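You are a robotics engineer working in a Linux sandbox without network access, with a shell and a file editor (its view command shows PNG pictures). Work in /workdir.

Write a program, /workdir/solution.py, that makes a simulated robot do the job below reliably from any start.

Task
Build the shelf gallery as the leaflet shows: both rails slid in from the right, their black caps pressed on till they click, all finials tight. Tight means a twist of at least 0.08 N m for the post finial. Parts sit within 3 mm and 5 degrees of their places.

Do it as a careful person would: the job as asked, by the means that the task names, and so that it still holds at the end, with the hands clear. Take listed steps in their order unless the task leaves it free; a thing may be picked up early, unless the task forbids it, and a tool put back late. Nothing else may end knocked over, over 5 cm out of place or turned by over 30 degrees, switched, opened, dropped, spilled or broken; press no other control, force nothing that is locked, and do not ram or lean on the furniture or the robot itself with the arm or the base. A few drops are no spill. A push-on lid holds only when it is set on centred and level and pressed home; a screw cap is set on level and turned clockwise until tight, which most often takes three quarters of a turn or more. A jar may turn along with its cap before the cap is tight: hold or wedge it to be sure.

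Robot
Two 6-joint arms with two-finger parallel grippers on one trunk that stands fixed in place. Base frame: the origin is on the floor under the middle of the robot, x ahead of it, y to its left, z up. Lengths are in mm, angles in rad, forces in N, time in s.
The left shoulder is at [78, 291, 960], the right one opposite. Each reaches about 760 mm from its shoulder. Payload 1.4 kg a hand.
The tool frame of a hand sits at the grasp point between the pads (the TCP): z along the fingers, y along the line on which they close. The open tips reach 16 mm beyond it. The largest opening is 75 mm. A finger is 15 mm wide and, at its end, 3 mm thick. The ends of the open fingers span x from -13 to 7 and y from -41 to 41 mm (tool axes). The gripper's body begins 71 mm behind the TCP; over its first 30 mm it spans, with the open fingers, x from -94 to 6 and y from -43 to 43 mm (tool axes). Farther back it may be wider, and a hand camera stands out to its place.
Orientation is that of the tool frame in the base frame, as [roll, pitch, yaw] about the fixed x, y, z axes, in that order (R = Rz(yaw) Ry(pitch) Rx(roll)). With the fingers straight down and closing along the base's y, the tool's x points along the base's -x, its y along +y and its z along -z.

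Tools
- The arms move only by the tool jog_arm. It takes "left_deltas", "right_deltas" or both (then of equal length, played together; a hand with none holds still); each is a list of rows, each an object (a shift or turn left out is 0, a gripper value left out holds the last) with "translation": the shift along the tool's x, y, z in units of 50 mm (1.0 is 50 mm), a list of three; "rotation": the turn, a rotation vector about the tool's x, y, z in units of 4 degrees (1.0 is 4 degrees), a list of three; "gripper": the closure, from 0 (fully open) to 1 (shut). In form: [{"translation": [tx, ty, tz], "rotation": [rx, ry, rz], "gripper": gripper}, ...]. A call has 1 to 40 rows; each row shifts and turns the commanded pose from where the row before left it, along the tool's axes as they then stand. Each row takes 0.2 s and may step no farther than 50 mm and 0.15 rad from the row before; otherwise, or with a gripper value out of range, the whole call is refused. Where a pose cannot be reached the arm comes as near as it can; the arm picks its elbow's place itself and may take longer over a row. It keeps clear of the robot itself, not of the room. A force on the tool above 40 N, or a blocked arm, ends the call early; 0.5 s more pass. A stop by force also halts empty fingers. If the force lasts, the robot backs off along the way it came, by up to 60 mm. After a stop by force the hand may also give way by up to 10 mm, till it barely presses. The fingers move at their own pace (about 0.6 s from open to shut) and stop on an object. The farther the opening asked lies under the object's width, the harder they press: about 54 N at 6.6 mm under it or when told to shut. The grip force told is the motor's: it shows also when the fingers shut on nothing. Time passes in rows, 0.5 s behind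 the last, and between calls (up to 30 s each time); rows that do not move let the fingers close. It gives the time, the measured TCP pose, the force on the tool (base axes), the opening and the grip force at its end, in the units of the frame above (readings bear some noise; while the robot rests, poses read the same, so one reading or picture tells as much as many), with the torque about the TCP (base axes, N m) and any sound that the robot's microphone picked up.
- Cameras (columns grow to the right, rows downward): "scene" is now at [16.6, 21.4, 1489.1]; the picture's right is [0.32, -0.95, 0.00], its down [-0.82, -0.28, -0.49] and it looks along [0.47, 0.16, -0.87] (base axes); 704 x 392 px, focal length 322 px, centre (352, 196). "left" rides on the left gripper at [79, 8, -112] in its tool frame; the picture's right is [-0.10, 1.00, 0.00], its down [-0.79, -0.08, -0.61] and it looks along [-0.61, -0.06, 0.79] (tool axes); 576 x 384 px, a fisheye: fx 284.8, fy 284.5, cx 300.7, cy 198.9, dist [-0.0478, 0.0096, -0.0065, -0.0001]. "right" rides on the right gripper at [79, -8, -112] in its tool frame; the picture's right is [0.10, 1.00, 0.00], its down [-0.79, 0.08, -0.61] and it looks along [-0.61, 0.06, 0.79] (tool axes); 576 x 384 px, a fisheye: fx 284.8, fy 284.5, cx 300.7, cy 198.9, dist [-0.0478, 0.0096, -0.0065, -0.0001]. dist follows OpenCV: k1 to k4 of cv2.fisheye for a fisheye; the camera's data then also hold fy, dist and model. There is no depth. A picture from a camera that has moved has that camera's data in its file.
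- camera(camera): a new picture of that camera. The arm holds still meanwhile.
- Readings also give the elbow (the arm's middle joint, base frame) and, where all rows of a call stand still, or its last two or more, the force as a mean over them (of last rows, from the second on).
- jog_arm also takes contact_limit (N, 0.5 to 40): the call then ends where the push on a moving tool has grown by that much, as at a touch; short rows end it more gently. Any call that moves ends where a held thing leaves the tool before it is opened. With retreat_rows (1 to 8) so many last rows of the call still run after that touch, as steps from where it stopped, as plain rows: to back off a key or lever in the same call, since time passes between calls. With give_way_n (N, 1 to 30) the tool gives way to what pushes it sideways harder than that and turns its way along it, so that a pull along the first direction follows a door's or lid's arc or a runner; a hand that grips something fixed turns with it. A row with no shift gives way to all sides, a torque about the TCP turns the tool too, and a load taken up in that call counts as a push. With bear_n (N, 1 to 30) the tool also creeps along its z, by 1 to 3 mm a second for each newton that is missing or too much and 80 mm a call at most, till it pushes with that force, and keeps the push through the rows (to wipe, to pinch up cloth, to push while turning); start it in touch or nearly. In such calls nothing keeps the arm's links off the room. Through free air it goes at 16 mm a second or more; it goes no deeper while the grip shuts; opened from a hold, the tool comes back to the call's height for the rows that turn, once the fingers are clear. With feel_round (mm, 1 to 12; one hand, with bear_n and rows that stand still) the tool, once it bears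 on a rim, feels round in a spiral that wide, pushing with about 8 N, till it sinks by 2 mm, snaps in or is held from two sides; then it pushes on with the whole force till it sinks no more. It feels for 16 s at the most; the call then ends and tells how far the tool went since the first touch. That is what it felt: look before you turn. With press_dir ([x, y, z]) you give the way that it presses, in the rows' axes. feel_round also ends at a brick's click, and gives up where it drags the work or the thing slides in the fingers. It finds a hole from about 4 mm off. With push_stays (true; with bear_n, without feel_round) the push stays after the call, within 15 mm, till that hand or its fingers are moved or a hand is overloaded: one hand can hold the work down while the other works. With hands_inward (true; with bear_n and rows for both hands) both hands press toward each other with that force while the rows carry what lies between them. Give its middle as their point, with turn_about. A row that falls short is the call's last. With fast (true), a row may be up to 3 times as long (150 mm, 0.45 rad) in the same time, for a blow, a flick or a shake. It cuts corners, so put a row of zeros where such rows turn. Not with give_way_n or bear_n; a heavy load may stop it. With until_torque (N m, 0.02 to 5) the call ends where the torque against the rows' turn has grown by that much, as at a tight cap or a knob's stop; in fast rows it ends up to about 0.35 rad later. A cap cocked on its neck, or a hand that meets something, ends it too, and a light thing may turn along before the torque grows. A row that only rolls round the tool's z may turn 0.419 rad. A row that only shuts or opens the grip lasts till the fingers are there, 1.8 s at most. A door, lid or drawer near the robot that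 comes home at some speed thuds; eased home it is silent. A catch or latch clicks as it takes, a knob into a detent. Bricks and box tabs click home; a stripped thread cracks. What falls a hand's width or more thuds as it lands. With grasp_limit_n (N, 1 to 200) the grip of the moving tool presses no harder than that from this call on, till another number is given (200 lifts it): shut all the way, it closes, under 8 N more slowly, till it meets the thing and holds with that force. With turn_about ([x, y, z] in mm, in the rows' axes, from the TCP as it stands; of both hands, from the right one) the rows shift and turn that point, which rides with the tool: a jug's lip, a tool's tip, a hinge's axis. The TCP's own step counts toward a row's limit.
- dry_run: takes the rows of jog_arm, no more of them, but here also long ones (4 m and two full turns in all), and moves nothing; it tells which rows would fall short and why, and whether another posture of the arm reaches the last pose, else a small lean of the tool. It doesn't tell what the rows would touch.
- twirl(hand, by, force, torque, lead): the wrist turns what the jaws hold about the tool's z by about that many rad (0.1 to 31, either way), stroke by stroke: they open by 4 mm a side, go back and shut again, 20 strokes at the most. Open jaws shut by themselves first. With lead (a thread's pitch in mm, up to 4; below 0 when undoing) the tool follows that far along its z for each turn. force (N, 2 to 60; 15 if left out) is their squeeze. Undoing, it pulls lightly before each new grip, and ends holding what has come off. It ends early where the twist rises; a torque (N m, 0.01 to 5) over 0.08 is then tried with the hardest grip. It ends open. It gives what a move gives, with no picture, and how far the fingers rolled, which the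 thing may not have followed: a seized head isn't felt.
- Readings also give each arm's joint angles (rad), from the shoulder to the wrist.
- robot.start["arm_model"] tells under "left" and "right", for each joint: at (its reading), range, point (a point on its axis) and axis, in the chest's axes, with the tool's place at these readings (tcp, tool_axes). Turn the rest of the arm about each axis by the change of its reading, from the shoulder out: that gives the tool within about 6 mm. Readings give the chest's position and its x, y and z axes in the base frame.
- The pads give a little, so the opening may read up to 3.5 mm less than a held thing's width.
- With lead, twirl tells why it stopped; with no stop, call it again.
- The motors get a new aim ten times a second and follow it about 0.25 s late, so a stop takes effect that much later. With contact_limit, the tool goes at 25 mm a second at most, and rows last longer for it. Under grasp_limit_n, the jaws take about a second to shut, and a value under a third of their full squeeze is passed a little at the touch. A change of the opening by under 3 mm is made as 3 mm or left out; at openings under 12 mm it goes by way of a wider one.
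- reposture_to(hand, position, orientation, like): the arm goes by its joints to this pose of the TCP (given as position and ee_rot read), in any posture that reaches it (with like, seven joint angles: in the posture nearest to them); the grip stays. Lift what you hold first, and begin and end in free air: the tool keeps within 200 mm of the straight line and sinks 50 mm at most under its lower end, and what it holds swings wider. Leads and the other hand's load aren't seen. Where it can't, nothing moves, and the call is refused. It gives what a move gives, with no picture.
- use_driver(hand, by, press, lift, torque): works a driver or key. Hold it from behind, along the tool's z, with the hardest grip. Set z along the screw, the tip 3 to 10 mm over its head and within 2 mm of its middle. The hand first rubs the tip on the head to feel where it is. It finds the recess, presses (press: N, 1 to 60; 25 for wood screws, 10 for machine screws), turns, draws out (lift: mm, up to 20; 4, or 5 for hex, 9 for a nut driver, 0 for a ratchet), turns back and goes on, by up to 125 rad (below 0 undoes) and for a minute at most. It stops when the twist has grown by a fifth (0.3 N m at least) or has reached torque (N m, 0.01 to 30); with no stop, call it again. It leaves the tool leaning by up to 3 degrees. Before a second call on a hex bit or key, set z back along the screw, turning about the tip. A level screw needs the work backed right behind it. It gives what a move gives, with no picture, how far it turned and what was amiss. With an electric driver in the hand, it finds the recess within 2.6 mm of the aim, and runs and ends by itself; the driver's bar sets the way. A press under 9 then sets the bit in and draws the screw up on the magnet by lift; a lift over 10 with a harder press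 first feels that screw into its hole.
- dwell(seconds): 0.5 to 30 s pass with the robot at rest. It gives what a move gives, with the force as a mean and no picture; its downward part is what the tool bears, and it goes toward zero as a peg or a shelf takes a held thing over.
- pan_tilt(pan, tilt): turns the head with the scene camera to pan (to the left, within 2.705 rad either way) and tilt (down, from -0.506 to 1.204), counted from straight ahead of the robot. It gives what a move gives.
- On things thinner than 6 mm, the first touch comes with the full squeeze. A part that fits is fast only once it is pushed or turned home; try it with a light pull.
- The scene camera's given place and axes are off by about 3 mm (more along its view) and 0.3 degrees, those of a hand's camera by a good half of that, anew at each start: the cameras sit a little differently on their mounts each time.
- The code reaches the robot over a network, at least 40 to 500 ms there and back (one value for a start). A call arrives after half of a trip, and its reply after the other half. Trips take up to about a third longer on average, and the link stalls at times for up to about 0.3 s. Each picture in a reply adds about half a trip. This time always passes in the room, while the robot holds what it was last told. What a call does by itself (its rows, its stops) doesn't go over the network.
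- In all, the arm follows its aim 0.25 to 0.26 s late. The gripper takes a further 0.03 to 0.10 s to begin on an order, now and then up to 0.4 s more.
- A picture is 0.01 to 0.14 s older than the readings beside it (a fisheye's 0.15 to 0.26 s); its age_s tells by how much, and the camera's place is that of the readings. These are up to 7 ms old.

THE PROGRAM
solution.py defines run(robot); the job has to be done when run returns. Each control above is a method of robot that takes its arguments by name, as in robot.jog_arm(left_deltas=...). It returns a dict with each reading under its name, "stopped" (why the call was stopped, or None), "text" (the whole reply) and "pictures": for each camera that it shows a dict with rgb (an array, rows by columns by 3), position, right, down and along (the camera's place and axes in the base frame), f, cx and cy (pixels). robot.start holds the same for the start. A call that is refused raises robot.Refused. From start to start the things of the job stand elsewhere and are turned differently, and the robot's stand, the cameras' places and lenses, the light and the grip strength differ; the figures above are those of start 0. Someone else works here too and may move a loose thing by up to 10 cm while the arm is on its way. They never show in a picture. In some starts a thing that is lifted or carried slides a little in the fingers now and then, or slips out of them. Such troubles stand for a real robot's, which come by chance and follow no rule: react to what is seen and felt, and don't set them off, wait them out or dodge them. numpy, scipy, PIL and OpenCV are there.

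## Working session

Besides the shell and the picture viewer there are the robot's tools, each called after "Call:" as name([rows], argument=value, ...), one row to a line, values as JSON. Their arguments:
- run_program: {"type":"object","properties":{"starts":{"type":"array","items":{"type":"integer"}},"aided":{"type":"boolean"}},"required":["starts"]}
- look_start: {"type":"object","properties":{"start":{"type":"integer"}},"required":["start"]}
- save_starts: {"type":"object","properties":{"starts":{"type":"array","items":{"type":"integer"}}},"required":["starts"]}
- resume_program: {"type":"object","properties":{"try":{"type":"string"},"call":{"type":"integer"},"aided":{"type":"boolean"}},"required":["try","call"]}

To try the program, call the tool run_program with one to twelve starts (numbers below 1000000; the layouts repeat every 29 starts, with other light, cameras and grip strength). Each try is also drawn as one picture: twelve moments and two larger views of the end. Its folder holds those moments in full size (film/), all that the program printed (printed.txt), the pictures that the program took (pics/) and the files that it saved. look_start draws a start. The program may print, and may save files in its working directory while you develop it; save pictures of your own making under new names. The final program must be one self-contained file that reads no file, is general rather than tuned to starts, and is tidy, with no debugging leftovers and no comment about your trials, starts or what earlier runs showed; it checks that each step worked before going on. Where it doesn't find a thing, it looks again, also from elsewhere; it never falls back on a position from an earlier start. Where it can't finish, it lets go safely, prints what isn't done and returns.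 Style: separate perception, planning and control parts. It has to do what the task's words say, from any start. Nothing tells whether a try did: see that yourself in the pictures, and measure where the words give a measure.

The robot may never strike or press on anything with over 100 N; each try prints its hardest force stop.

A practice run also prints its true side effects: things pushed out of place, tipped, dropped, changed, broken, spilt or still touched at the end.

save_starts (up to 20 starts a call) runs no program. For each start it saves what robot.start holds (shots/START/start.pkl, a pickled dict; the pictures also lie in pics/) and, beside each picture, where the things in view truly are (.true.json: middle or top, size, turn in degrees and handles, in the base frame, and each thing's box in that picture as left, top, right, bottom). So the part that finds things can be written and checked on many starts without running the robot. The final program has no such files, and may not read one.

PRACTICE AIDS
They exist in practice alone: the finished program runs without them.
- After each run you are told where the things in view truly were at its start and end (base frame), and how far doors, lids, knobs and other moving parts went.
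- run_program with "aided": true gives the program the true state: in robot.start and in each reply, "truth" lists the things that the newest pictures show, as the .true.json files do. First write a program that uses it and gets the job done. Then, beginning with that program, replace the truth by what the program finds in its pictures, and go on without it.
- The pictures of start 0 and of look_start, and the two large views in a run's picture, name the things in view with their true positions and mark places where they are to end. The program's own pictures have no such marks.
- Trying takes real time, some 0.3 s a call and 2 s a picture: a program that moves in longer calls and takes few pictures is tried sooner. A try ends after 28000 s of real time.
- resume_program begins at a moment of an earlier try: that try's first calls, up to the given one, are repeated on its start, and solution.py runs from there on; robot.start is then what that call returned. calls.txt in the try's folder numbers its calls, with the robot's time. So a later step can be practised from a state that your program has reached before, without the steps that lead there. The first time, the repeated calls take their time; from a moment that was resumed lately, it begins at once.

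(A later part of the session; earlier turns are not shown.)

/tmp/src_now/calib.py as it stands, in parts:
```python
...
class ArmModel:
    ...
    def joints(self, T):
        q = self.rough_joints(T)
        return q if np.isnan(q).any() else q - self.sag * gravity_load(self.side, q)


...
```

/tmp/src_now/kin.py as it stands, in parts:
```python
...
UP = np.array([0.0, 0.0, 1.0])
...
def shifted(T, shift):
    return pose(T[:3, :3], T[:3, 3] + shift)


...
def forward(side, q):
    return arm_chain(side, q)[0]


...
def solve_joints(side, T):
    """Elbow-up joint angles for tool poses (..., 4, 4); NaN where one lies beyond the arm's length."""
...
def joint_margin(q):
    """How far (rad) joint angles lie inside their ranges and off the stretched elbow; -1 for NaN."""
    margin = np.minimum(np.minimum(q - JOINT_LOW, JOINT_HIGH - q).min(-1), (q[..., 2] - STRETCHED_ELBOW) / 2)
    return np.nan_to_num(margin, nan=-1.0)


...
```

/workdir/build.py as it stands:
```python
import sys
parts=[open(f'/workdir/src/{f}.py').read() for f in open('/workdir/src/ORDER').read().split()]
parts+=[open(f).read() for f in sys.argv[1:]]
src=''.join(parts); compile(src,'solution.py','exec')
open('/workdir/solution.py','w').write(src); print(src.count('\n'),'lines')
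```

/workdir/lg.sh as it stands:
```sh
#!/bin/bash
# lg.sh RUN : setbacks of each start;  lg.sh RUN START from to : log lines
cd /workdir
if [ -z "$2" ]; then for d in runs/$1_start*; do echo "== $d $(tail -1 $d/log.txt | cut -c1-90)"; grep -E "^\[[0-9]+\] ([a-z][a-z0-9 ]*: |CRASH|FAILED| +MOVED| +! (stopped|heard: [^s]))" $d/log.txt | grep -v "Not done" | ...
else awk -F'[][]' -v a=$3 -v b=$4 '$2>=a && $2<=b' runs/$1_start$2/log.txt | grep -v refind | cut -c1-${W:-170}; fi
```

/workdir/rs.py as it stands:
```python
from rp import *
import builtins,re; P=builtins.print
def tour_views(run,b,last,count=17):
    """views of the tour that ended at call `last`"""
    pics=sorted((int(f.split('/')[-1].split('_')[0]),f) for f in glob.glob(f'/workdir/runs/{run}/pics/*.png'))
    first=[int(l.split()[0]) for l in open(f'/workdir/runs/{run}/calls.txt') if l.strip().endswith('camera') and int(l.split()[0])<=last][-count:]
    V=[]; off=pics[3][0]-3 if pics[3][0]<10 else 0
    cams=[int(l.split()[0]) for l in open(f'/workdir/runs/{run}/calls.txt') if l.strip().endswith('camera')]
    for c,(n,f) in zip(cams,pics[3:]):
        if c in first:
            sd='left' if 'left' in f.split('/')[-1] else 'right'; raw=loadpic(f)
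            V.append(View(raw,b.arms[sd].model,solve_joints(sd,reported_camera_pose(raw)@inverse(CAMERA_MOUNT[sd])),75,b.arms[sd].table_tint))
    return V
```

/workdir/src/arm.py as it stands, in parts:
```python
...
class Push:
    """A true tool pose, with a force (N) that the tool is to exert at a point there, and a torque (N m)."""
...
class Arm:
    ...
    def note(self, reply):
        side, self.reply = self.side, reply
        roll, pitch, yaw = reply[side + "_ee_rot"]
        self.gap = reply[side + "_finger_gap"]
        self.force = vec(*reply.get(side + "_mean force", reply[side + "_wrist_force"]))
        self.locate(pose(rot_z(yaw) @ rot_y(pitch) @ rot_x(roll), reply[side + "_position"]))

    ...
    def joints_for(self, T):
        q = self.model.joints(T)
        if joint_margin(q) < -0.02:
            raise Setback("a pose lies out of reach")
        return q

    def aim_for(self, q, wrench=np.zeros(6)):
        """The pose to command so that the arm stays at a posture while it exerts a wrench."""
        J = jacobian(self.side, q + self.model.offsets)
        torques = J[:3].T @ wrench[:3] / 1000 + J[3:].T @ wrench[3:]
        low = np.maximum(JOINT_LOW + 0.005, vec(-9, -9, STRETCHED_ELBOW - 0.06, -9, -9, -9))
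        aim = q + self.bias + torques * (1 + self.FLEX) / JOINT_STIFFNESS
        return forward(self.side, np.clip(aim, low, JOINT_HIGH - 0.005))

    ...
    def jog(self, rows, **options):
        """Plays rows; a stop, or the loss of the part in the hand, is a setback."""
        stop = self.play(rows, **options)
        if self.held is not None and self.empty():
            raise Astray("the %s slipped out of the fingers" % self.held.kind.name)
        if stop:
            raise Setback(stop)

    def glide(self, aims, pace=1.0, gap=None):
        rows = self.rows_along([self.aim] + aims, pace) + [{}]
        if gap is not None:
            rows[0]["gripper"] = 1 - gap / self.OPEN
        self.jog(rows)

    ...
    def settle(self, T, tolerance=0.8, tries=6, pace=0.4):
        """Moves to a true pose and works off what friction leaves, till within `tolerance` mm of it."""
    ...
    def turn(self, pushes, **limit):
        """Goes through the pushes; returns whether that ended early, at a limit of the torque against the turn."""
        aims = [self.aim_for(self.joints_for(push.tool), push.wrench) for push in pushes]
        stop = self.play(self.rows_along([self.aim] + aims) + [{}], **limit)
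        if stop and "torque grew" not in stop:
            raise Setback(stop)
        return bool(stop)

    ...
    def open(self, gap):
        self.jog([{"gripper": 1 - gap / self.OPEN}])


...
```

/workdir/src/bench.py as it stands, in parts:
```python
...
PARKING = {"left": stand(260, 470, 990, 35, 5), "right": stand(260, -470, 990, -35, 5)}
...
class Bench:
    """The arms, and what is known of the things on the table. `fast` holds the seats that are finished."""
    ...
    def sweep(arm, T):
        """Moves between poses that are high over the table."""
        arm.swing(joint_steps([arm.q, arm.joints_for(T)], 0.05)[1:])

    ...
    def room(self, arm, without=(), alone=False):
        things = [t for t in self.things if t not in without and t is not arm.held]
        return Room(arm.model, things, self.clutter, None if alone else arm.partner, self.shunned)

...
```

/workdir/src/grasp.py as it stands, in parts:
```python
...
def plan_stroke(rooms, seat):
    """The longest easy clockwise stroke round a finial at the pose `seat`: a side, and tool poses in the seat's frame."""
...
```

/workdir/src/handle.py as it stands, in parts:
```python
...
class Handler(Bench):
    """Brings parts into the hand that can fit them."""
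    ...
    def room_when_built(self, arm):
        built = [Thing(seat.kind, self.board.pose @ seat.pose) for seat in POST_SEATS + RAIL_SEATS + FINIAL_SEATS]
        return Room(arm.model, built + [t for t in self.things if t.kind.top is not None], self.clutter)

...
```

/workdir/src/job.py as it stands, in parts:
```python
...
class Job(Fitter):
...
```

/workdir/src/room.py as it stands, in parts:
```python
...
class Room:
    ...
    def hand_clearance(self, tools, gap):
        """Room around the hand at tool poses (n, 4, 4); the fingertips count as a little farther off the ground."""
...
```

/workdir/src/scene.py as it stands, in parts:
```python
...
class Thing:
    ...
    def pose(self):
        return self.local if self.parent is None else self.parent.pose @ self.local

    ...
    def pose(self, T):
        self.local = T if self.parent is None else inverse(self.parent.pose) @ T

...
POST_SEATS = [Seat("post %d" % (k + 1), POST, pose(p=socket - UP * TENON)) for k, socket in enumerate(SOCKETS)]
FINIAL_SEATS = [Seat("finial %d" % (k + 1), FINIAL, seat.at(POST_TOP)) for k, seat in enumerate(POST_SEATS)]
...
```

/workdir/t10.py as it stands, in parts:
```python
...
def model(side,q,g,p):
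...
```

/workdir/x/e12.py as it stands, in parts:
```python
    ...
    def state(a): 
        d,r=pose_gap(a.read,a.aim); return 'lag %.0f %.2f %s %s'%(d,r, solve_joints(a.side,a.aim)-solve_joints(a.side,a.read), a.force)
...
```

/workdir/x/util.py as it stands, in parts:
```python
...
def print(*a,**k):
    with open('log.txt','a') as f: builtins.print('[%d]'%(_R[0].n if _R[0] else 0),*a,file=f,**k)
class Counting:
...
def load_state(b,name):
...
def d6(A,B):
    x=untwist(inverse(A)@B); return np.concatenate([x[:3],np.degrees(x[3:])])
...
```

```bash
cd /workdir && cat src/parts.py src/arm.py
```

```text
# ----------------------------------------------------------------------------
# Perception: the kit's parts and the gripper, in their own frames (mm)
# ----------------------------------------------------------------------------
TABLE_Z = 730.0
BOARD_TOP = 24.0
SOCKETS = np.array([(x, -45.0, BOARD_TOP) for x in (-160.0, -80.0, 0.0, 80.0, 160.0)])
TENON, POST_WIDTH, POST_TOP, STUD_TOP = 17.0, 16.0, 87.2, 95.2
POST_HOLES = (38.2, 70.5)
RAIL_LENGTH, RAIL_WIDTH, RAIL_HEAD = 363.0, 7.8, 7.5
CAP_LENGTH, CAP_DEPTH = 24.0, 14.5
FINIAL_WIDTH, THREAD_LENGTH, THREAD_PITCH = 20.4, 6.0, 1.0


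def socket_mark(centre, side=12.3):
    return centre + vec((-1, -1, 0), (1, -1, 0), (1, 1, 0), (-1, 1, 0)) * side / 2, UP, DARK_MARK


def hole_mark(sign, height):
    return ring(6.4, 0, 16)[:, [2, 0, 1]] + vec(sign * POST_WIDTH / 2, 0, height), vec(sign, 0, 0), ANY_MARK


def slab(material, length, width, height, marks=()):
    return Shape(material, [box((-length / 2, length / 2), (-width / 2, width / 2), (0, height))], marks)


# The board's x runs towards the leaflet's right. Posts and finials have z from their foot up, with a post's
# holes along x; a rail has z from its head to its tip, a cap from its mouth to its closed end.
BOARD_SHAPE = slab("board", 400, 140, BOARD_TOP, [socket_mark(s) for s in SOCKETS])
POST_SHAPE = Shape("brass", [square_bar(11.4, 0, TENON), square_bar(23.5, TENON, 20.5),
                             square_bar(POST_WIDTH, 20.5, POST_TOP), turned((2.6, POST_TOP), (2.6, STUD_TOP), count=12)],
                   [hole_mark(s, h) for s in (1, -1) for h in POST_HOLES])
FINIAL_SHAPE = Shape("brass", [turned((10.2, 0), (10.2, 13.2)), ball(9.2, 22.6)], [(ring(4.1, 0, 12), -UP, ANY_MARK)])
RAIL_SHAPE = Shape("brass", [turned((7.8, 0), (7.8, RAIL_HEAD)),
                             turned((3.9, RAIL_HEAD), (3.9, RAIL_LENGTH - 4), (2, RAIL_LENGTH), count=16)])
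HEAD_SHAPE = Shape("brass", RAIL_SHAPE.solids[:1])
CAP_SHAPE = Shape("black", [turned((7.6, 0), (7.6, 19.5), (4.7, CAP_LENGTH))])
HOLDER_SHAPE = slab("wood", 130, 110, 24)
CAP_REST_SHAPE = slab("wood", 90, 40, 9.5)
RAIL_REST_SHAPE = Shape("wood", [box((-110, 110), (-45, 45), (0, 6))] +
                        [box((94 * s, 106 * s), (-42, 42), (6, 17)) for s in (1, -1)])


def finger_shape(sign):
    def level(z, front, back, thickness):
        return [(x, y * sign, z) for x in (front, back) for y in (0, thickness)]
    tip, knee, heel = level(14.5, 6.5, -4.4, 3), level(-11, 6.6, -24.4, 7.2), level(-50, 6.8, -44, 23.1)
    return Shape("black", [Solid(tip + knee), Solid(knee + heel)])


FINGERS = {s: finger_shape(s) for s in (1, -1)}
FINGER_ROOTS = {s: Shape("black", [box((-60, 8), (0, 25 * s), (-66, -48))]) for s in (1, -1)}
SLIDES = {s: Shape("black", [box((-60, 8), (-36 * s, 25 * s), (-70, -62))]) for s in (1, -1)}
PALM = Shape("black", [box((-85, -18), (-50, 50), (-125, -68))])
CAMERA_MOUNT = {side: pose(rot_z(s * 0.0975) @ vec((0, -0.7907, -0.6122), (1, 0, 0), (0, -0.6122, 0.7907)),
                           vec(79.0, s * 7.7, -113.1)) for side, s in (("left", 1), ("right", -1))}


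def finger_bodies(gap):
    """The fingers as (shape, pose in tool axes) at an opening."""
    return [(FINGERS[s], pose(p=vec(0, s * gap / 2, 0))) for s in (1, -1)]


def hand_bodies(side, gap):
    """What its own camera sees of the gripper behind the fingers."""
    at = {s: pose(p=vec(0, s * gap / 2, 0)) for s in (1, -1)}
    near = 1 if side == "left" else -1
    return [(FINGER_ROOTS[1], at[1]), (FINGER_ROOTS[-1], at[-1]), (SLIDES[near], at[near]), (PALM, np.eye(4))]


def silhouette(lens, bodies, grow=0):
    """Mask of the (shape, pose in camera axes) bodies, widened by `grow` pixels."""
    mask = np.zeros((lens.height, lens.width), np.uint8)
    for shape, T in bodies:
        for solid in shape.solids:
            for piece in solid.slices:
                piece = apply(T, piece)
                piece = piece[piece[:, 2] > 5]
                if len(piece) > 2:
                    uv = np.clip(lens.project(piece), -2000, 2000)
                    cv2.fillConvexPoly(mask, cv2.convexHull(np.round(uv * 16).astype(np.int32)), 1, shift=4)
    if grow:
        mask = cv2.dilate(mask, cv2.getStructuringElement(cv2.MORPH_ELLIPSE, (2 * grow + 1, 2 * grow + 1)))
    return mask


# ----------------------------------------------------------------------------
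# Control: one soft arm, moved by rows and corrected from its readings
# ----------------------------------------------------------------------------
class Setback(Exception):
    """A step did not go as planned."""


class Astray(Setback):
    """Something is not where it was believed to be."""


class Push:
    """A true tool pose, with a force (N) that the tool is to exert at a point there, and a torque (N m)."""

    def __init__(self, tool, force=(0, 0, 0), point=None, torque=(0, 0, 0)):
        lever = np.zeros(3) if point is None else (point - tool[:3, 3]) / 1000
        self.tool, self.wrench = tool, np.concatenate([force, np.cross(lever, force) + torque])

    def times(self, factor):
        return Push(self.tool, factor * self.wrench[:3], torque=factor * self.wrench[3:])


class Arm:
    """`pose` and `q` are as the calibrated model gives them; `read` and `aim` are as the motors count."""

    OPEN = 75.0
    ROW_SHIFT, ROW_TURN, MAX_ROWS, MOST_LAG = 32.0, 0.11, 40, 88.0
    FLEX = vec(0.3, 0.17, 0.14, 0.07, 0.07, 0.1)

    def __init__(self, robot, side):
        self.robot, self.side, self.model = robot, side, ArmModel(side)
        self.aim, self.bias, self.adrift = None, np.zeros(6), False
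        self.partner, self.table_tint, self.held, self.snaps = None, None, None, 0
        self.note(robot.start)

    def note(self, reply):
        side, self.reply = self.side, reply
        roll, pitch, yaw = reply[side + "_ee_rot"]
        self.gap = reply[side + "_finger_gap"]
        self.force = vec(*reply.get(side + "_mean force", reply[side + "_wrist_force"]))
        self.locate(pose(rot_z(yaw) @ rot_y(pitch) @ rot_x(roll), reply[side + "_position"]))

    def locate(self, read):
        """The links flex by a share of what the motors give way."""
        angles, s = self.reply[self.side + "_joint angles"], 1.0 if self.side == "right" else -1.0
        coarse = vec(s * angles[0], angles[1], angles[3], angles[4], s * (angles[5] - math.pi / 2), s * angles[6])
        q = solve_joints(self.side, read)
        q = q if np.abs(q - coarse).max() < 0.02 else coarse
        self.read, self.aim = read, read if self.aim is None else self.aim
        self.q = q + self.FLEX * np.nan_to_num(q - solve_joints(self.side, self.aim))
        self.pose = self.model.tool(self.q)

    def joints_for(self, T):
        q = self.model.joints(T)
        if joint_margin(q) < -0.02:
            raise Setback("a pose lies out of reach")
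        return q

    def aim_for(self, q, wrench=np.zeros(6)):
        """The pose to command so that the arm stays at a posture while it exerts a wrench."""
        J = jacobian(self.side, q + self.model.offsets)
        torques = J[:3].T @ wrench[:3] / 1000 + J[3:].T @ wrench[3:]
        low = np.maximum(JOINT_LOW + 0.005, vec(-9, -9, STRETCHED_ELBOW - 0.06, -9, -9, -9))
        aim = q + self.bias + torques * (1 + self.FLEX) / JOINT_STIFFNESS
        return forward(self.side, np.clip(aim, low, JOINT_HIGH - 0.005))

    def look(self, occluders=()):
        raw = self.robot.camera(camera=self.side)["pictures"][self.side]
        axes = np.column_stack([raw["right"], raw["down"], raw["along"]])
        self.locate(pose(rot_exp(rot_log(axes)), raw["position"]) @ inverse(CAMERA_MOUNT[self.side]))
        view = View(raw, self.model, self.q, self.gap, self.table_tint, occluders)
        if view.picture.table_share > 0.15:
            self.table_tint = view.picture.tint
        return view

    def bodies(self):
        """The hand as (shape, pose) pairs."""
        return [(shape, self.pose @ T) for shape, T in finger_bodies(self.gap) + [(HAND_SHAPE, np.eye(4))]]

    def rows_along(self, path, pace=1.0):
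        """Rows that lead the aim along a path of poses, starting and ending gently."""
        lengths = vec(*[max(d / self.ROW_SHIFT, a / self.ROW_TURN) for d, a in map(pose_gap, path, path[1:])]) / pace
        marks = np.concatenate([[0], np.cumsum(lengths)])
        count = math.ceil(marks[-1] + min(marks[-1], 1.5) + 1e-6)
        steps = np.minimum(np.minimum(np.arange(count), np.arange(count)[::-1]) * 0.4 + 0.4, 1)
        poses = [path[0]]
        for mark in np.cumsum(steps) / steps.sum() * marks[-1]:
            k = min(np.searchsorted(marks, mark, "right") - 1, len(lengths) - 1)
            poses.append(blend(path[k], path[k + 1], (mark - marks[k]) / lengths[k] if lengths[k] > 1e-9 else 1))
        return [row_between(A, B) for A, B in zip(poses, poses[1:])]

    def empty(self):
        return self.gap < 3.0

    def play(self, rows, **options):
        """Plays rows; returns why they were stopped, or None."""
        for k in range(0, len(rows), self.MAX_ROWS):
            stop = self.play_together({self: rows[k:k + self.MAX_ROWS]}, **options)
            if stop:
                return stop
        return None

    def play_together(self, rows, **options):
        """Plays one call's rows for this arm, or for both, and keeps track of their aims."""
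        reply = self.robot.jog_arm(**{arm.side + "_deltas": own for arm, own in rows.items()}, **options)
        stop = reply["stopped"] or ("a pose lay out of reach" if "out of reach" in reply["text"] else None)
        for arm in (self, self.partner):
            for row in rows.get(arm, ()):
                if "translation" in row:
                    arm.aim = arm.aim @ twist(np.concatenate([50 * vec(*row["translation"]), np.radians(row["rotation"]) * 4]))
            arm.snaps += "snap" in str(reply.get("heard"))
            arm.note(reply)
        for arm in (self, self.partner) if stop else ():
            arm.anchor()
        return stop

    def anchor(self, leeway=8.0):
        """Rows only shift the motors' aim, and a stop or a creep changes it untold. This sets it outright:
        to what it is believed to be if the tool is within `leeway` mm of that, else to where the tool is."""
        off, turn = pose_gap(self.aim, self.read)
        if max(off, 250 * turn) > leeway:
            self.aim, self.bias = self.read, np.zeros(6)
        self.adrift = True
        with contextlib.suppress(self.robot.Refused):
            self.note(self.robot.reposture_to(hand=self.side, position=self.aim[:3, 3].tolist(), orientation=roll_pitch_yaw(self.aim),
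                                              like=list(self.reply[self.side + "_joint angles"])))
            self.adrift = False

    def may_swing(self, postures):
        """Whether the robot, which keeps clear of itself, will let the arm go through the postures."""
        aims = [self.aim] + [self.aim_for(q) for q in postures[::-(len(postures) // self.MAX_ROWS + 1)][::-1]]
        rows = [row_between(A, B) for A, B in zip(aims, aims[1:])]
        return "fall short" not in self.robot.dry_run(**{self.side + "_deltas": rows})["text"]

    def jog(self, rows, **options):
        """Plays rows; a stop, or the loss of the part in the hand, is a setback."""
        stop = self.play(rows, **options)
        if self.held is not None and self.empty():
            raise Astray("the %s slipped out of the fingers" % self.held.kind.name)
        if stop:
            raise Setback(stop)

    def glide(self, aims, pace=1.0, gap=None):
        rows = self.rows_along([self.aim] + aims, pace) + [{}]
        if gap is not None:
            rows[0]["gripper"] = 1 - gap / self.OPEN
        self.jog(rows)

    def swing(self, postures, pace=1.0, gap=None):
        """Moves through postures that lie close together, each reached at its own pace."""
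        self.bias = np.zeros(6)
        self.glide([self.aim_for(q) for q in postures], pace, gap)

    def move(self, T, pace=0.5, gap=None):
        """Moves in a straight line to a true pose."""
        self.glide([self.aim_for(self.joints_for(T))], pace, gap)

    def draw(self, T):
        """Moves in a straight line in short pulls; returns False where something holds the tool back."""
        start = self.pose
        for share in np.linspace(0, 1, int(pose_gap(start, T)[0] / 20) + 2)[1:]:
            self.move(blend(start, T, share), 0.2)
            if pose_gap(self.pose, blend(start, T, share))[0] > 14:
                return False
        return True

    def settle(self, T, tolerance=0.8, tries=6, pace=0.4):
        """Moves to a true pose and works off what friction leaves, till within `tolerance` mm of it."""
        q = self.joints_for(T)
        for _ in range(tries):
            self.glide([self.aim_for(q)], pace)
            off, turn = pose_gap(self.pose, T)
            if max(off, 100 * turn) < tolerance:
                break
            self.trim(T, 0.7)
        return off

    def trim(self, T, share=0.3):
        """Lets later moves make up for a share of how far the tool is off T."""
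        self.bias = np.clip(self.bias + share * (self.joints_for(T) - self.q), -0.04, 0.04)

    def press_rows(self, pushes, pace, pause=1):
        """Rows that lead through the pushes, with a pause of some rows at each."""
        aims = [self.aim] + [self.aim_for(self.joints_for(push.tool), push.wrench) for push in pushes]
        return [row for pair in zip(aims, aims[1:]) for row in self.rows_along(pair, pace) + [{}] * pause]

    def press(self, *pushes, pace=0.3, pause=1):
        self.jog(self.press_rows(pushes, pace, pause))

    def press_against(self, push, partners_push):
        """Takes both arms to their pushes at once."""
        rows = {arm: arm.press_rows([own], 0.4) for arm, own in ((self, push), (self.partner, partners_push))}
        count = max(map(len, rows.values()))
        stop = self.play_together({arm: own + [{}] * (count - len(own)) for arm, own in rows.items()})
        if stop:
            raise Setback(stop)

    def bear(self, way, force):
        """Lets the robot creep along `way` till the tool pushes with the force."""
        self.adrift = True
        self.jog([{}] * 12, bear_n=force, press_dir=(self.aim[:3, :3].T @ way).tolist())

    def strongest(self, push):
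        """By what factor a push may be raised before the motors count the arm as blocked."""
        aim = self.aim_for(self.joints_for(push.tool), 10 * push.wrench)
        return 10 * self.MOST_LAG / max(pose_gap(aim, self.aim_for(self.joints_for(push.tool)))[0], 1.0)

    def feel(self, push, radius):
        """Keeps up a light push while the tool circles across its direction in a spiral, and back to the middle."""
        across = tool_axes(push.wrench[:3], vec(1, 2, 3))
        turns = np.linspace(0, 3, 31)
        offsets = [across @ heading(2 * math.pi * t) * radius * min(0.3 + t / 2.5, 1) for t in turns] + [np.zeros(3)]
        aims = [self.aim] + [self.aim_for(self.joints_for(shifted(push.tool, o)), push.wrench) for o in offsets]
        self.jog([row_between(A, B) for A, B in zip(aims, aims[1:])] + [{}])

    def turn(self, pushes, **limit):
        """Goes through the pushes; returns whether that ended early, at a limit of the torque against the turn."""
        aims = [self.aim_for(self.joints_for(push.tool), push.wrench) for push in pushes]
        stop = self.play(self.rows_along([self.aim] + aims) + [{}], **limit)
        if stop and "torque grew" not in stop:
            raise Setback(stop)
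        return bool(stop)

    def relax(self):
        """Takes the force off what the tool presses on, and leaves it where it is."""
        if self.adrift:
            self.anchor(0.0)
        self.glide([self.aim_for(self.q)], 0.6)

    def grip(self, force=200.0):
        self.jog([{"gripper": 1.0}], grasp_limit_n=force)

    def open(self, gap):
        self.jog([{"gripper": 1 - gap / self.OPEN}])


def row_between(A, B):
    step = untwist(inverse(A) @ B)
    return {"translation": (step[:3] / 50).tolist(), "rotation": (step[3:] / math.radians(4)).tolist()}
```

```bash
cd /workdir && ./lg.sh 047 86 1021 1210; awk '$1>=1150 && $1<=1204' runs/047_start86/calls.txt | cut -c1-150; cat rp.py | head -40
```

```text
[1021]     #81 sight_in_seat r board 0.66/491 [ 1.   1.1  0.3 -0.   0.2  0.1] finial 0.71/41 [-0.4  0.1  0.4 -0.1 -0.   0. ] cams
[1021]     #82 sight_in_seat r board 0.66/493 [ 1.   1.1  0.4 -0.   0.2  0.1] finial 0.71/41 [-0.5  0.3 -7.4 -0.1 -0.1  0. ] cams
[1021]     #83 sight_in_seat r board 0.66/492 [ 1.   1.1  0.3 -0.   0.2  0.1] finial 0.72/41 [-0.4  0.2 -3.5 -0.1 -0.   0. ] cams
[1021]   inspect finial 1 0.5 TRUE [-0.7 -0.4 -0. ] yaw -33 tilt 0 board [511.0, 109.0]
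[1021] DONE finial 1 t=1803 TRUE [-0.7 -0.4 -0. ] yaw -33 tilt 0 board [511.0, 109.0]
[1021]   take finial lying [ 426.8 -171.6  739.9] right lean 36 (np.float64(20.4),)
[1028]     #84 sight_lying r finial 0.69/43 [-0.3 -0.1  0.9  0.1  0.1 -1.3] cams
[1035]    grip [ 0.6 -1.4 -0.5  0.   0.1  0.2] gap 20.1
[1048]     #85 sight_held r board 0.77/1220 [ 0.8 -1.7  0.6 -0.   0.4 -0.2] finial 0.57/35 [ 0.   0.   0.4 -0.  -0.1 -0.1] cams 1.7
[1048]     # held err [ 0.6 -0.3  0.3]
[1055]    on top 1.7850675093389299
[1068]     #86 sight_held r board 0.84/1409 [0.2 0.7 1.5 0.1 0.3 0. ] finial 0.75/25 [ 0.1 -0.1 -0.4  0.1  0.5 -0.2] cams 3.0
[1068]     # held err [0.3 0.2 0.4]
[1068]    set on [-0.3  0.1  6.4] sunk 3.1
[1071]    stroke left 128 lean 48
[1078]     #87 gauge l board 0.77/692 [2.8 0.5 1.9 0.  0.1 0.3] cams
[1084]    turned 0.36 False [2.4 0.6 1. ] [1.3 0.1 0.7] [ 22.2 -13.6  11.6] 20.1 [-0.03, 0.12, 0.0]
[1093]    turned 0.71 False [-5.1 -2.9 -3.6] [ 0.8 -0.8 -0.3] [ 22.7 -15.   14.3] 20.1 [0.04, 0.04, 0.01]
[1152]    turned 3.20 False [-5.  -3.  -3.8] [-2.1 -1.3 -1.8] [ 14.8 -11.3   8.5] 20.1 [0.07, 0.15, -0.02]
[1186]    turned 4.62 False [-2.4 -1.6 -1.8] [-0.7  1.5 -0.7] [ 26.9 -20.   18.5] 20.1 [0.01, 0.11, 0.0]
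[1203] finial 2: the fingers missed the finial
[1203] SETBACK in <lambda> fit_finial screw
1150 2080.0 s jog_arm
1151 2081.4 s jog_arm
1152 2086.7 s jog_arm
1153 2088.2 s jog_arm
1154 2089.2 s jog_arm
1155 2094.6 s jog_arm
1156 2095.7 s jog_arm
1157 2096.7 s jog_arm
1158 2097.8 s jog_arm
1159 2098.8 s jog_arm
1160 2100.3 s jog_arm
1161 2105.5 s jog_arm
1162 2107.2 s jog_arm
1163 2108.2 s jog_arm
1164 2113.9 s jog_arm
1165 2114.9 s jog_arm
1166 2115.9 s jog_arm
1167 2117.0 s jog_arm
1168 2118.0 s jog_arm
1169 2119.5 s jog_arm
1170 2124.7 s jog_arm
1171 2126.4 s jog_arm
1172 2127.3 s jog_arm
1173 2132.8 s jog_arm
1174 2133.8 s jog_arm
1175 2134.8 s jog_arm
1176 2136.3 s jog_arm
1177 2141.6 s jog_arm
1178 2143.2 s jog_arm
1179 2144.2 s jog_arm
1180 2149.9 s jog_arm
1181 2150.9 s jog_arm
1182 2152.0 s jog_arm
1183 2153.0 s jog_arm
1184 2154.1 s jog_arm
1185 2155.5 s jog_arm
1186 2160.8 s jog_arm
1187 2162.4 s jog_arm
1188 2163.5 s jog_arm
1189 2169.1 s jog_arm
1190 2170.2 s jog_arm
1191 2171.2 s jog_arm
1192 2172.2 s jog_arm
1193 2173.6 s jog_arm
1194 2175.0 s jog_arm
1195 2180.3 s jog_arm
1196 2181.9 s jog_arm
1197 2183.0 s jog_arm
1198 2188.7 s jog_arm
1199 2189.8 s jog_arm
1200 2190.8 s jog_arm
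1201 2191.8 s jog_arm
1202 2193.1 s jog_arm
1203 2194.7 s jog_arm
1204 2196.3 s jog_arm
from rv import *
def replay(run,n):
    """views, things, freedoms of a logged Survey"""
    d=pickle.load(open(f'/workdir/runs/{run}/sv_{n:03d}.pkl','rb')); pics=sorted(glob.glob(f'/workdir/runs/{run}/pics/*_left.png')+glob.glob(f'/workdir/runs/{run}/pics/*_right.png'))
    V=[]; M={}
    for idx,side,q,gap,tint,occ,x,mount in d['views']:
        if side not in M: m=M[side]=ArmModel(side); m.set(x); m.mount=mount; m.calibrated=True
        best=None
        for f in pics:
            if side not in f.split('/')[-1]: continue
            j=json.load(open(f[:-4]+'.json')); e=np.abs(solve_joints(side,reported_camera_pose(j)@inverse(CAMERA_MOUNT[side]))-q).max()
            if best is None or e<best[0]-1e-4: best=e,f
        V.append(View(loadpic(best[1]),M[side],q,gap,tint,list(zip([FINGERS[1],FINGERS[-1],HAND_SHAPE],occ))))
    T=[Thing(KINDS_[k],P) for k,P,_ in d['things']]
    for t,(_,P,p) in zip(T,d['things']):
        if p is not None: t.attach(T[p])
    F=[]
    for k,sp,pv in d['freedoms']:
        f=Freedom(T[k],sp[:3],np.degrees(sp[3:]),pv); F.append(f)
    return V,T,F,d['args']
```

View /workdir/runs/047_start86/film.png

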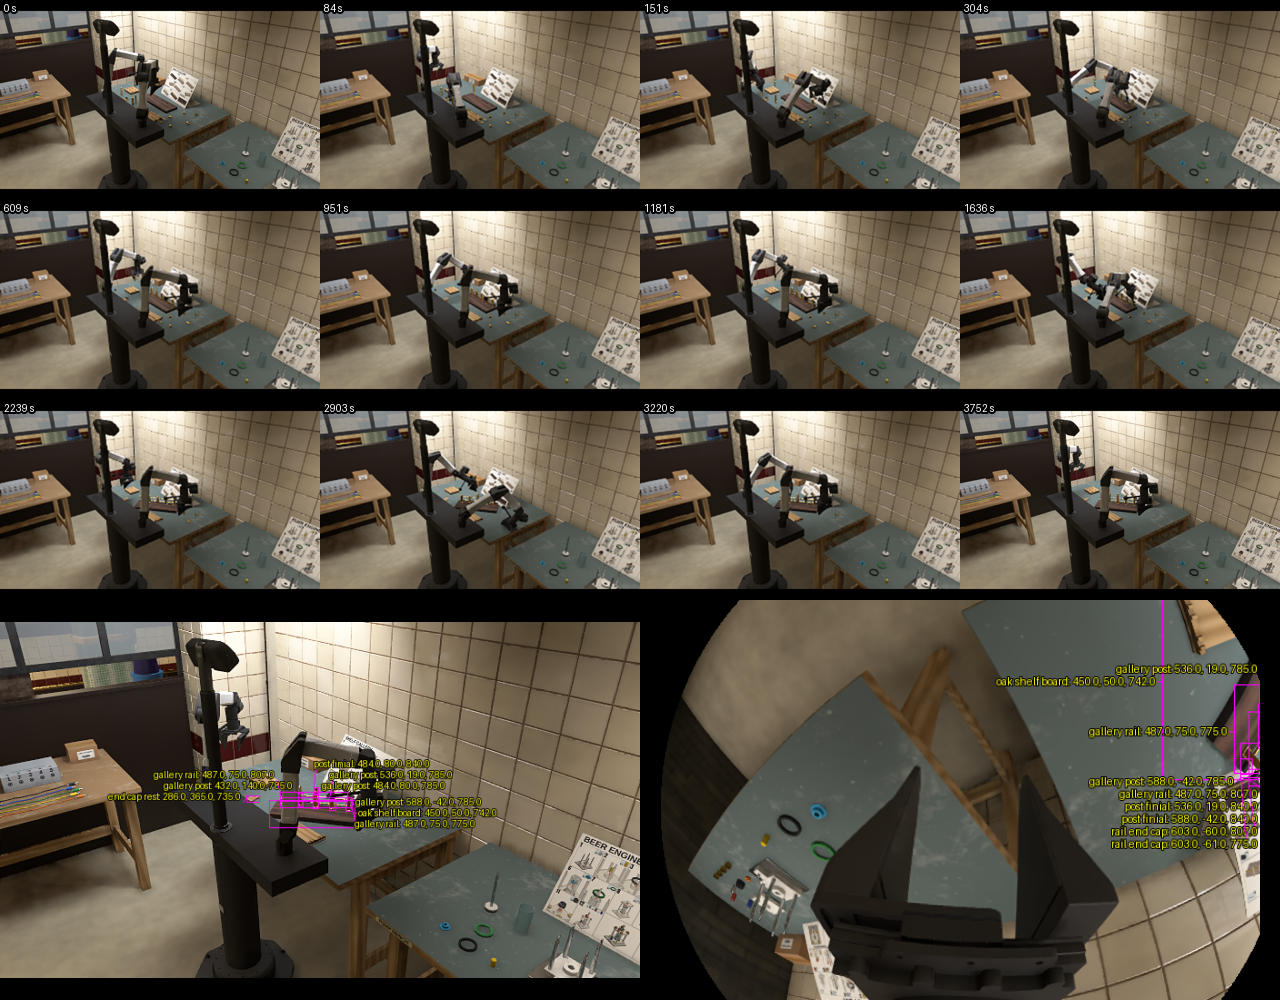

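```bash
cd /workdir && cat rv.py | head -40; cat src/kin.py; cat t_r83.py
```

```text
from dev import *
exec(open('/workdir/x/util.py').read())
class FakeArm:
    def __init__(s,side): s.side=side; s.model=ArmModel(side); s.reply=None; s.pose=np.eye(4)
    def note(s,r): pass
class FB: pass
def state(run,name):
    b=FB(); b.arms={k:FakeArm(k) for k in ('left','right')}; load_state(b,f'/workdir/runs/{run}/{name}'); return b
def view(b,run,n,gap=75):
    f=glob.glob(f'/workdir/runs/{run}/pics/{n:03d}_*.png')[0]; sd='left' if 'left' in f.split('/')[-1] else 'right'; raw=loadpic(f)
    return View(raw,b.arms[sd].model,solve_joints(sd,reported_camera_pose(raw)@inverse(CAMERA_MOUNT[sd])),gap,b.arms[sd].table_tint)
def onboard(v,B):
    f=sight_board(v,B,(14,8,4,2.5)); v.camera=B@f.camera_on_board; v.from_base=inverse(v.camera); return f
def zoom(v,p,half,size,bodies=(),gain=1.2,spacing=2.0):
    c=apply(v.from_base,p); uv=v.lens.project(c); s=size/(2*half*285/np.linalg.norm(c))
    A=np.array([[-s,0,size/2+s*uv[0]],[0,-s,size/2+s*uv[1]]])
    im=cv2.warpAffine(np.clip(v.picture.rgb*gain,0,255).astype('u1'),A,(size,size),flags=cv2.INTER_CUBIC)
    for k,(sh,T) in enumerate(bodies):
        m=EdgeMatches(v.picture,sh,v.from_base@T,[(a,v.from_base@t) for j,(a,t) in enumerate(bodies) if j!=k],2.5,spacing)
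        for q in m.uv: cv2.circle(im,tuple(np.round((A@[*q,1])*16).astype(int).tolist()),16,(0,255,255),-1,cv2.LINE_AA,4)
    return im
import contextlib
import itertools
import math
import numpy as np
import cv2
from scipy.ndimage import minimum_filter1d
from scipy.sparse.csgraph import dijkstra
from scipy.spatial import ConvexHull

# ----------------------------------------------------------------------------
# Geometry helpers
# ----------------------------------------------------------------------------
UP = np.array([0.0, 0.0, 1.0])


def vec(*values):
    return np.array(values, float)


def unit(v):
    v = np.asarray(v, float)
    return v / max(np.linalg.norm(v), 1e-12)


def rot_x(a):
    c, s = math.cos(a), math.sin(a)
    return np.array([[1, 0, 0], [0, c, -s], [0, s, c]])


def rot_y(a):
    c, s = math.cos(a), math.sin(a)
    return np.array([[c, 0, s], [0, 1, 0], [-s, 0, c]])


def rot_z(a):
    c, s = math.cos(a), math.sin(a)
    return np.array([[c, -s, 0], [s, c, 0], [0, 0, 1]])


def rot_exp(v):
    return cv2.Rodrigues(np.asarray(v, float).reshape(3, 1))[0]


def rot_log(R):
    w = vec(R[2, 1] - R[1, 2], R[0, 2] - R[2, 0], R[1, 0] - R[0, 1]) / 2
    s, c = np.linalg.norm(w), (np.trace(R) - 1) / 2
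    if s < 1e-6:
        return w if c > 0 else cv2.Rodrigues(np.ascontiguousarray(R))[0].ravel()
    return w / s * math.atan2(s, c)


def roll_pitch_yaw(R):
    return [math.atan2(R[2, 1], R[2, 2]), math.atan2(-R[2, 0], math.hypot(R[2, 1], R[2, 2])), math.atan2(R[1, 0], R[0, 0])]


def pose(R=None, p=None):
    T = np.eye(4)
    if R is not None:
        T[:3, :3] = R
    if p is not None:
        T[:3, 3] = p
    return T


def inverse(T):
    return pose(T[:3, :3].T, -T[:3, :3].T @ T[:3, 3])


def apply(T, points):
    return np.asarray(points, float) @ T[:3, :3].T + T[:3, 3]


def shifted(T, shift):
    return pose(T[:3, :3], T[:3, 3] + shift)


def blend(A, B, t):
    R = A[:3, :3] @ rot_exp(t * rot_log(A[:3, :3].T @ B[:3, :3]))
    return pose(R, (1 - t) * A[:3, 3] + t * B[:3, 3])


def twist(x):
    """Pose for a shift x[:3] and a rotation vector x[3:6]."""
    return pose(rot_exp(x[3:6]), x[:3])


def untwist(T):
    return np.concatenate([T[:3, 3], rot_log(T[:3, :3])])


def pose_gap(A, B):
    """Distance (mm) and angle (rad) between two poses."""
    return np.linalg.norm(A[:3, 3] - B[:3, 3]), np.linalg.norm(rot_log(A[:3, :3].T @ B[:3, :3]))


def wrap(a, period=2 * math.pi):
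    return (a + period / 2) % period - period / 2


def heading(a):
    return vec(math.cos(a), math.sin(a), 0)


def tool_axes(z, y):
    """Orientation with the fingers along z, closing as nearly as possible along y."""
    z = unit(z)
    y = unit(y - z * np.dot(y, z))
    return np.column_stack([np.cross(y, z), y, z])


def tool_down(yaw=0.0, lean=0.0):
    """Fingers down, camera on the side opposite to `yaw`; `lean` swings the tips towards `yaw`."""
    return rot_z(yaw) @ rot_y(-lean) @ np.diag([-1.0, 1.0, -1.0])


# ----------------------------------------------------------------------------
# Arm kinematics (both arms in the right arm's sign convention)
# ----------------------------------------------------------------------------
ARM_BASE = {"left": vec(60, 300, 960), "right": vec(60, -300, 960)}
SHOULDER_OUT, UPPER_ARM, WRIST_DROP = 20.0, 264.0, 74.0
FOREARM = vec(245, 0, 60)
TCP_FROM_WRIST = vec(44, 0, 166.3)
JOINT_LOW = vec(-2.5, -1.536, 0.035, -1.536, -1.536, -2.059)
JOINT_HIGH = vec(2.5, 2.059, 3.054, 1.536, 1.536, 2.059)
STRETCHED_ELBOW = 0.35
JOINT_STIFFNESS = vec(80, 80, 80, 10, 10, 10)


def arm_chain(side, q):
    """Tool pose, a point on each joint's axis, and the axes."""
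    R1 = rot_z(q[0])
    shoulder = ARM_BASE[side] + R1[:, 0] * SHOULDER_OUT
    elbow = shoulder + R1 @ rot_y(q[1]) @ vec(0, 0, UPPER_ARM)
    wrist = elbow + R1 @ rot_y(q[1] + q[2] - math.pi / 2) @ FOREARM
    R4 = R1 @ rot_y(q[1] + q[2] + q[3] - math.pi)
    centre = wrist - R4[:, 2] * WRIST_DROP
    R = R4 @ rot_x(-q[4]) @ rot_z(-q[5]) @ np.diag([-1.0, 1.0, -1.0])
    points = np.array([ARM_BASE[side], shoulder, elbow, wrist, centre, centre])
    axes = np.array([UP, R1[:, 1], R1[:, 1], R1[:, 1], -R4[:, 0], R[:, 2]])
    return pose(R, centre + R @ TCP_FROM_WRIST), points, axes


def bearing_of(point, side):
    return np.arctan2(point[..., 1] - ARM_BASE[side][1], point[..., 0] - ARM_BASE[side][0])


def forward(side, q):
    return arm_chain(side, q)[0]


def jacobian(side, q):
    T, points, axes = arm_chain(side, q)
    return np.vstack([np.cross(axes, T[:3, 3] - points).T, axes.T])


def solve_joints(side, T):
    """Elbow-up joint angles for tool poses (..., 4, 4); NaN where one lies beyond the arm's length."""
    R = T[..., :3, :3]
    centre = T[..., :3, 3] - R @ TCP_FROM_WRIST - ARM_BASE[side]
    q0 = np.arctan2(centre[..., 1], centre[..., 0])
    c, s = np.cos(q0)[..., None], np.sin(q0)[..., None]
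    ahead, across = c * R[..., 0, :] + s * R[..., 1, :], c * R[..., 1, :] - s * R[..., 0, :]
    pitch = np.arctan2(-ahead[..., 2], -R[..., 2, 2])
    q4 = -np.arcsin(np.clip(across[..., 2], -1, 1))
    q5 = np.arctan2(across[..., 0], across[..., 1])
    r = np.hypot(centre[..., 0], centre[..., 1]) + WRIST_DROP * np.sin(pitch) - SHOULDER_OUT
    h = centre[..., 2] + WRIST_DROP * np.cos(pitch)
    fore = math.hypot(FOREARM[0], FOREARM[2])
    cos_bend = (r * r + h * h - UPPER_ARM ** 2 - fore ** 2) / (2 * UPPER_ARM * fore)
    bend = np.arccos(np.where(np.abs(cos_bend) <= 1, cos_bend, np.nan))
    q1 = np.arctan2(r, h) - np.arctan2(fore * np.sin(bend), UPPER_ARM + fore * cos_bend)
    q2 = bend + math.atan2(FOREARM[2], FOREARM[0])
    return np.stack([q0, q1, q2, wrap(pitch + math.pi - q1 - q2), q4, q5], -1)


def joint_margin(q):
    """How far (rad) joint angles lie inside their ranges and off the stretched elbow; -1 for NaN."""
    margin = np.minimum(np.minimum(q - JOINT_LOW, JOINT_HIGH - q).min(-1), (q[..., 2] - STRETCHED_ELBOW) / 2)
    return np.nan_to_num(margin, nan=-1.0)


def gravity_load(side, q):
    """Torque (N m) that the arm's own weight puts on each joint."""
    T, points, axes = arm_chain(side, q)
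    centres = np.array([(points[1] + points[2]) / 2, (points[2] + points[3]) / 2, 0.3 * points[3] + 0.7 * points[4],
                        apply(T, vec(-44, 0, -150)), apply(T, vec(-30, 0, -80))])
    weights = vec(1.3, 0.9, 0.4, 0.4, 0.7) * 9.81e-3
    levers = np.array([weights[max(j - 1, 0):] @ (centres[max(j - 1, 0):] - points[j]) for j in range(6)])
    return levers[:, 0] * axes[:, 1] - levers[:, 1] * axes[:, 0]
from rs import *
np.set_printoptions(precision=1,suppress=True,linewidth=200)
b=state('044_start83','ck_36.pkl')

b.room=lambda *a,**k: Bench.room(b,*a,**k); b.room_when_built=lambda a: Handler.room_when_built(b,a)
b.shunned=[]
arm=b.arms['left']; arm.held=None; thing=[t for t in b.things if t.kind is POST and t.stance.name=='lying'][0]
cost,T=plan_catch(b.room(arm,[thing],alone=True),thing)
others=[t for t in b.things if t is not thing]
targets,costs=haul_targets(thing,'left',others,*free_spots(others,b.clutter,b.area))
grasp=inverse(thing.pose)@T
costs+=rate_tools(b.room_when_built(arm),[targets@grasp],CATCH_WIDTH,0.0)
thing.parent,thing.local,arm.held=arm,inverse(grasp),thing
tools=targets@inverse(thing.local)
costs+=rate_tools(b.room(arm,alone=True),with_approach(tools),31,0.0)
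G=shifted(tools[costs.argmin()],25*UP); P(T[:3,3],G[:3,3])
room=b.room(arm,alone=True); q0=arm.model.joints(shifted(T,25*UP)); q1=arm.model.joints(G)
import time; t0=time.time(); q0=arm.model.joints(shifted(T,15*UP)); r=plan_route(room,q0,q1,15.6,thing,0.08); P(time.time()-t0)
path=joint_steps([q0]+r,0.2); c=room.clearance(path,15.6,thing)
for q,k in zip(path,c): P(arm.model.tool(q)[:3,3],np.degrees(q),'%.0f'%k)
```

```bash
cd /workdir && cat > t_s86.py <<'EOF'
from rs import *
np.set_printoptions(precision=1,suppress=True,linewidth=200)
def st(run,ck):
    b=state(run,ck); b.shunned=[]
    for a in b.arms.values(): a.held=None
    b.room=lambda *a,**k: Bench.room(b,*a,**k); b.room_when_built=lambda a: Handler.room_when_built(b,a)
    return b
if __name__=='__main__':
    b=st('047_start86','ck_1021.pkl')
    seat=FINIAL_SEATS[1]; post=[t for t in b.things if t.seat is POST_SEATS[1]]
    rooms={s:b.room(a,post,alone=True) for s,a in b.arms.items()}
    side,stroke=plan_stroke(rooms,b.board.pose@seat.pose); a=b.arms[side]
    tools=b.board.pose@seat.pose@stroke
    P(side,a.model.x)
    for T in tools:
        q=a.model.joints(T); A=forward(side,q); P(T[:3,3],np.degrees(q),np.degrees(solve_joints(side,A)-q).round(1),'%.2f'%joint_margin(q), 'clear %.0f'%rooms[side].hand_clearance(T[None],36)[0])
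    for s,a in b.arms.items(): P(s,a.aim[:3,3])
EOF
python t_s86.py; cat src/calib.py | head -70; ls runs/047_start86/pics | awk -F_ '$1>=1' | tail -5; grep -n camera runs/047_start86/calls.txt | awk '{print $1}' | cut -d: -f2 | awk '$1>1030 && $1<1230' | tr '\n' ' '
```

```text
left [ 0.  -0.   0.  -0.   0.  -0.   0.   0.  -0.   0.   0.   0.  -8.7  1.1 -0.2  0.  -0.   0.   0.3  0.4  0.1  0.   0.  -0. ]
[553.5  24.2 843.2] [-38.   68.6  35.2  61.4 -45.5 -64.1] [ 0. -0.  0. -0.  0.  0.] 0.13 clear 14
[553.   25.1 843.2] [-37.5  59.3  54.   44.1 -42.4 -53.2] [ 0. -0.  0. -0.  0.  0.] 0.30 clear 16
[552.6  26.  843.2] [-36.7  53.8  65.5  31.6 -38.2 -43.1] [ 0. -0. -0.  0.  0.  0.] 0.40 clear 14
[552.3  26.9 843.2] [-35.7  49.9  73.6  22.  -33.1 -34. ] [ 0.  0. -0.  0.  0.  0.] 0.47 clear 12
[552.2  27.9 843.2] [-34.5  47.1  79.6  14.6 -27.3 -25.8] [-0. -0.  0.  0. -0. -0.] 0.52 clear 11
[552.2  28.9 843.2] [-33.2  45.1  84.    9.1 -20.9 -18.2] [ 0.  0. -0.  0.  0.  0.] 0.56 clear 12
[552.4  29.9 843.2] [-31.6  43.7  87.    5.3 -14.1 -11.2] [ 0.  0.  0. -0.  0.  0.] 0.58 clear 13
[552.6  30.8 843.2] [-30.   43.   88.7   3.1  -7.   -4.5] [ 0. -0. -0.  0. -0.  0.] 0.60 clear 15
[553.   31.7 843.2] [-28.3  42.7  89.3   2.4   0.2   2. ] [-0.  0.  0. -0. -0. -0.] 0.60 clear 16
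[553.6  32.5 843.2] [-26.6  43.   88.7   3.1   7.4   8.5] [ 0.  0. -0.  0.  0.  0.] 0.60 clear 17
[554.2  33.3 843.2] [-25.   43.8  87.    5.4  14.4  15.2] [ 0.  0.  0. -0.  0.  0.] 0.58 clear 18
[555.   33.9 843.2] [-23.5  45.2  84.    9.2  21.2  22.2] [ 0.  0. -0.  0.  0.  0.] 0.56 clear 19
[555.8  34.5 843.2] [-22.1  47.2  79.6  14.7  27.6  29.8] [-0.  0.  0. -0. -0.  0.] 0.52 clear 19
[556.7  34.9 843.2] [-20.9  50.   73.5  22.2  33.4  38.1] [ 0. -0. -0.  0.  0.  0.] 0.47 clear 19
[557.6  35.2 843.2] [-19.9  53.9  65.3  31.9  38.5  47.3] [ 0.  0. -0.  0. -0.  0.] 0.39 clear 15
[558.6  35.3 843.2] [-19.2  59.5  53.7  44.6  42.6  57.5] [ 0.  0. -0.  0.  0.  0.] 0.29 clear 16
[559.6  35.4 843.2] [-18.6  69.   34.4  62.3  45.7  68.6] [ 0.  0. -0.  0.  0.  0.] 0.12 clear 16
left [285.7  -9.7 892.9]
right [528.5 -50.3 888.5]


# ----------------------------------------------------------------------------
# Perception: where an arm truly is, and the views of its camera
# ----------------------------------------------------------------------------
class ArmModel:
    """Maps the joint angles that the motors read to the true poses of tool and camera.

    Its parameters are the joints' offsets, their sag under load, and small misplacements of base and tool."""

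    MEAN = np.concatenate([np.zeros(6), np.radians([0, 0.08, -0.2, 0.6, 0.25, 0.7]), np.zeros(12)])
    SPREAD = np.concatenate([np.radians([1, 1.2, 2.5, 3, 1, 3]), np.radians([0.01, 0.05, 0.3, 0.3, 0.2, 0.3]),
                             [10, 5, 3, 0.003, 0.003, 0.003], [1.5, 1.2, 1.2, 0.002, 0.002, 0.002]])

    def __init__(self, side):
        self.side = side
        self.mount = CAMERA_MOUNT[side]
        self.calibrated = False
        self.set(self.MEAN)

    def set(self, x):
        self.x = x.copy()
        self.offsets, self.sag = self.x[:6], self.x[6:12]
        at_base = pose(p=ARM_BASE[self.side])
        self.base, self.tip = at_base @ twist(x[12:18]) @ inverse(at_base), twist(x[18:24])

    def tool(self, q, load=None):
        load = gravity_load(self.side, q) if load is None else load
        return self.base @ forward(self.side, q + self.offsets + self.sag * load) @ self.tip

    def rough_joints(self, T):
        """Readings for true tool poses (..., 4, 4), leaving out the sag."""
        return solve_joints(self.side, inverse(self.base) @ T @ inverse(self.tip)) - self.offsets

    def joints(self, T):
        q = self.rough_joints(T)
        return q if np.isnan(q).any() else q - self.sag * gravity_load(self.side, q)


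class View:
    """A picture of a hand camera, with the arm's state at that moment and the bodies of the other hand."""

    def __init__(self, raw, model, q, gap, table_tint=None, occluders=()):
        self.picture, self.occluders = Picture(raw, table_tint), list(occluders)
        self.lens, self.model, self.q, self.gap = self.picture.lens, model, q, gap
        self.load = gravity_load(model.side, q)
        self.update()

    def update(self):
        """Takes over the arm model's present state."""
        self.tool = self.model.tool(self.q, self.load)
        self.camera = self.tool @ self.model.mount
        self.from_base, self.from_tool = inverse(self.camera), inverse(self.model.mount)
        self.hand_mask = self.picture.rim | self.mask_of(hand_bodies(self.model.side, self.gap), self.from_tool, 8)
        fingers = self.mask_of(finger_bodies(self.gap), self.from_tool, 3 if self.model.calibrated else 8)
        self.picture.blocked = (self.hand_mask | fingers).astype(np.float32)

    def shows(self, points):
        """Which of the points (base frame) lie in the free part of the picture."""
        seen = apply(self.from_base, points)
        uv = self.lens.project(seen)
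        inside = (seen[:, 2] > 5) & (uv > 2).all(1) & (uv < vec(self.lens.width - 3, self.lens.height - 3)).all(1)
        return inside & (read_along(self.picture.blocked, uv[:, None])[:, 0] < 0.5)

    def may_show(self, thing):
        seen = apply(self.from_base, thing.middle)
        reach = np.linalg.norm(seen)
        return seen[2] + thing.shape.radius > 0.5 * reach and reach < 600 + thing.shape.radius

    def mask_of(self, bodies, to_camera, grow):
911_left.png
912_right.json
912_right.png
920_right.json
920_right.png
1043 1047 1048 1063 1067 1068 1078 1212 1216 1220 1224 1228 
```

```bash
cd /workdir && cat > x/e86.py <<'EOF'
def run(robot):
    robot=Counting(robot); j=Job(robot); aims={s:a.aim for s,a in j.arms.items()}
    load_state(j,'/workdir/runs/047_start86/ck_1021.pkl')
    for s,a in j.arms.items(): a.aim=aims[s]; a.bias=np.zeros(6); a.note(robot.start)
    seat=FINIAL_SEATS[1]; post=[t for t in j.things if t.seat is POST_SEATS[1]]
    rooms={s:j.room(a,post,alone=True) for s,a in j.arms.items()}
    side,stroke=plan_stroke(rooms,j.board.pose@seat.pose); a=j.arms[side]
    tools=j.board.pose@seat.pose@stroke
    j.sweep(a.partner,PARKING[a.partner.side])
    j.sweep(a,shifted(tools[8],60*UP)); j.sweep(a,tools[8]); j.sweep(a,tools[0])
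    for rep in range(2):
        a.settle(tools[0],1.0,4,pace=0.25); print('start',d6(tools[0],a.pose),np.degrees(a.bias))
        if rep==0:
            a.turn([Push(T) for T in tools[1:]]); print('end',d6(tools[-1],a.pose),np.degrees(a.q),a.reply['text'][-700:])
            a.jog([{}]*3); print('end',d6(tools[-1],a.pose),np.degrees(a.q))
        else:
            for T in tools[1:]:
                a.turn([Push(T)]); print('step',d6(T,a.pose),np.degrees(a.q-a.model.joints(T)),d6(a.aim,a.read))
        a.glide([a.aim_for(a.joints_for(T)) for T in tools[::-1]])
    builtins.print(open('log.txt').read())
EOF
python build.py x/util.py x/e86.py
```

```text
2888 lines
```

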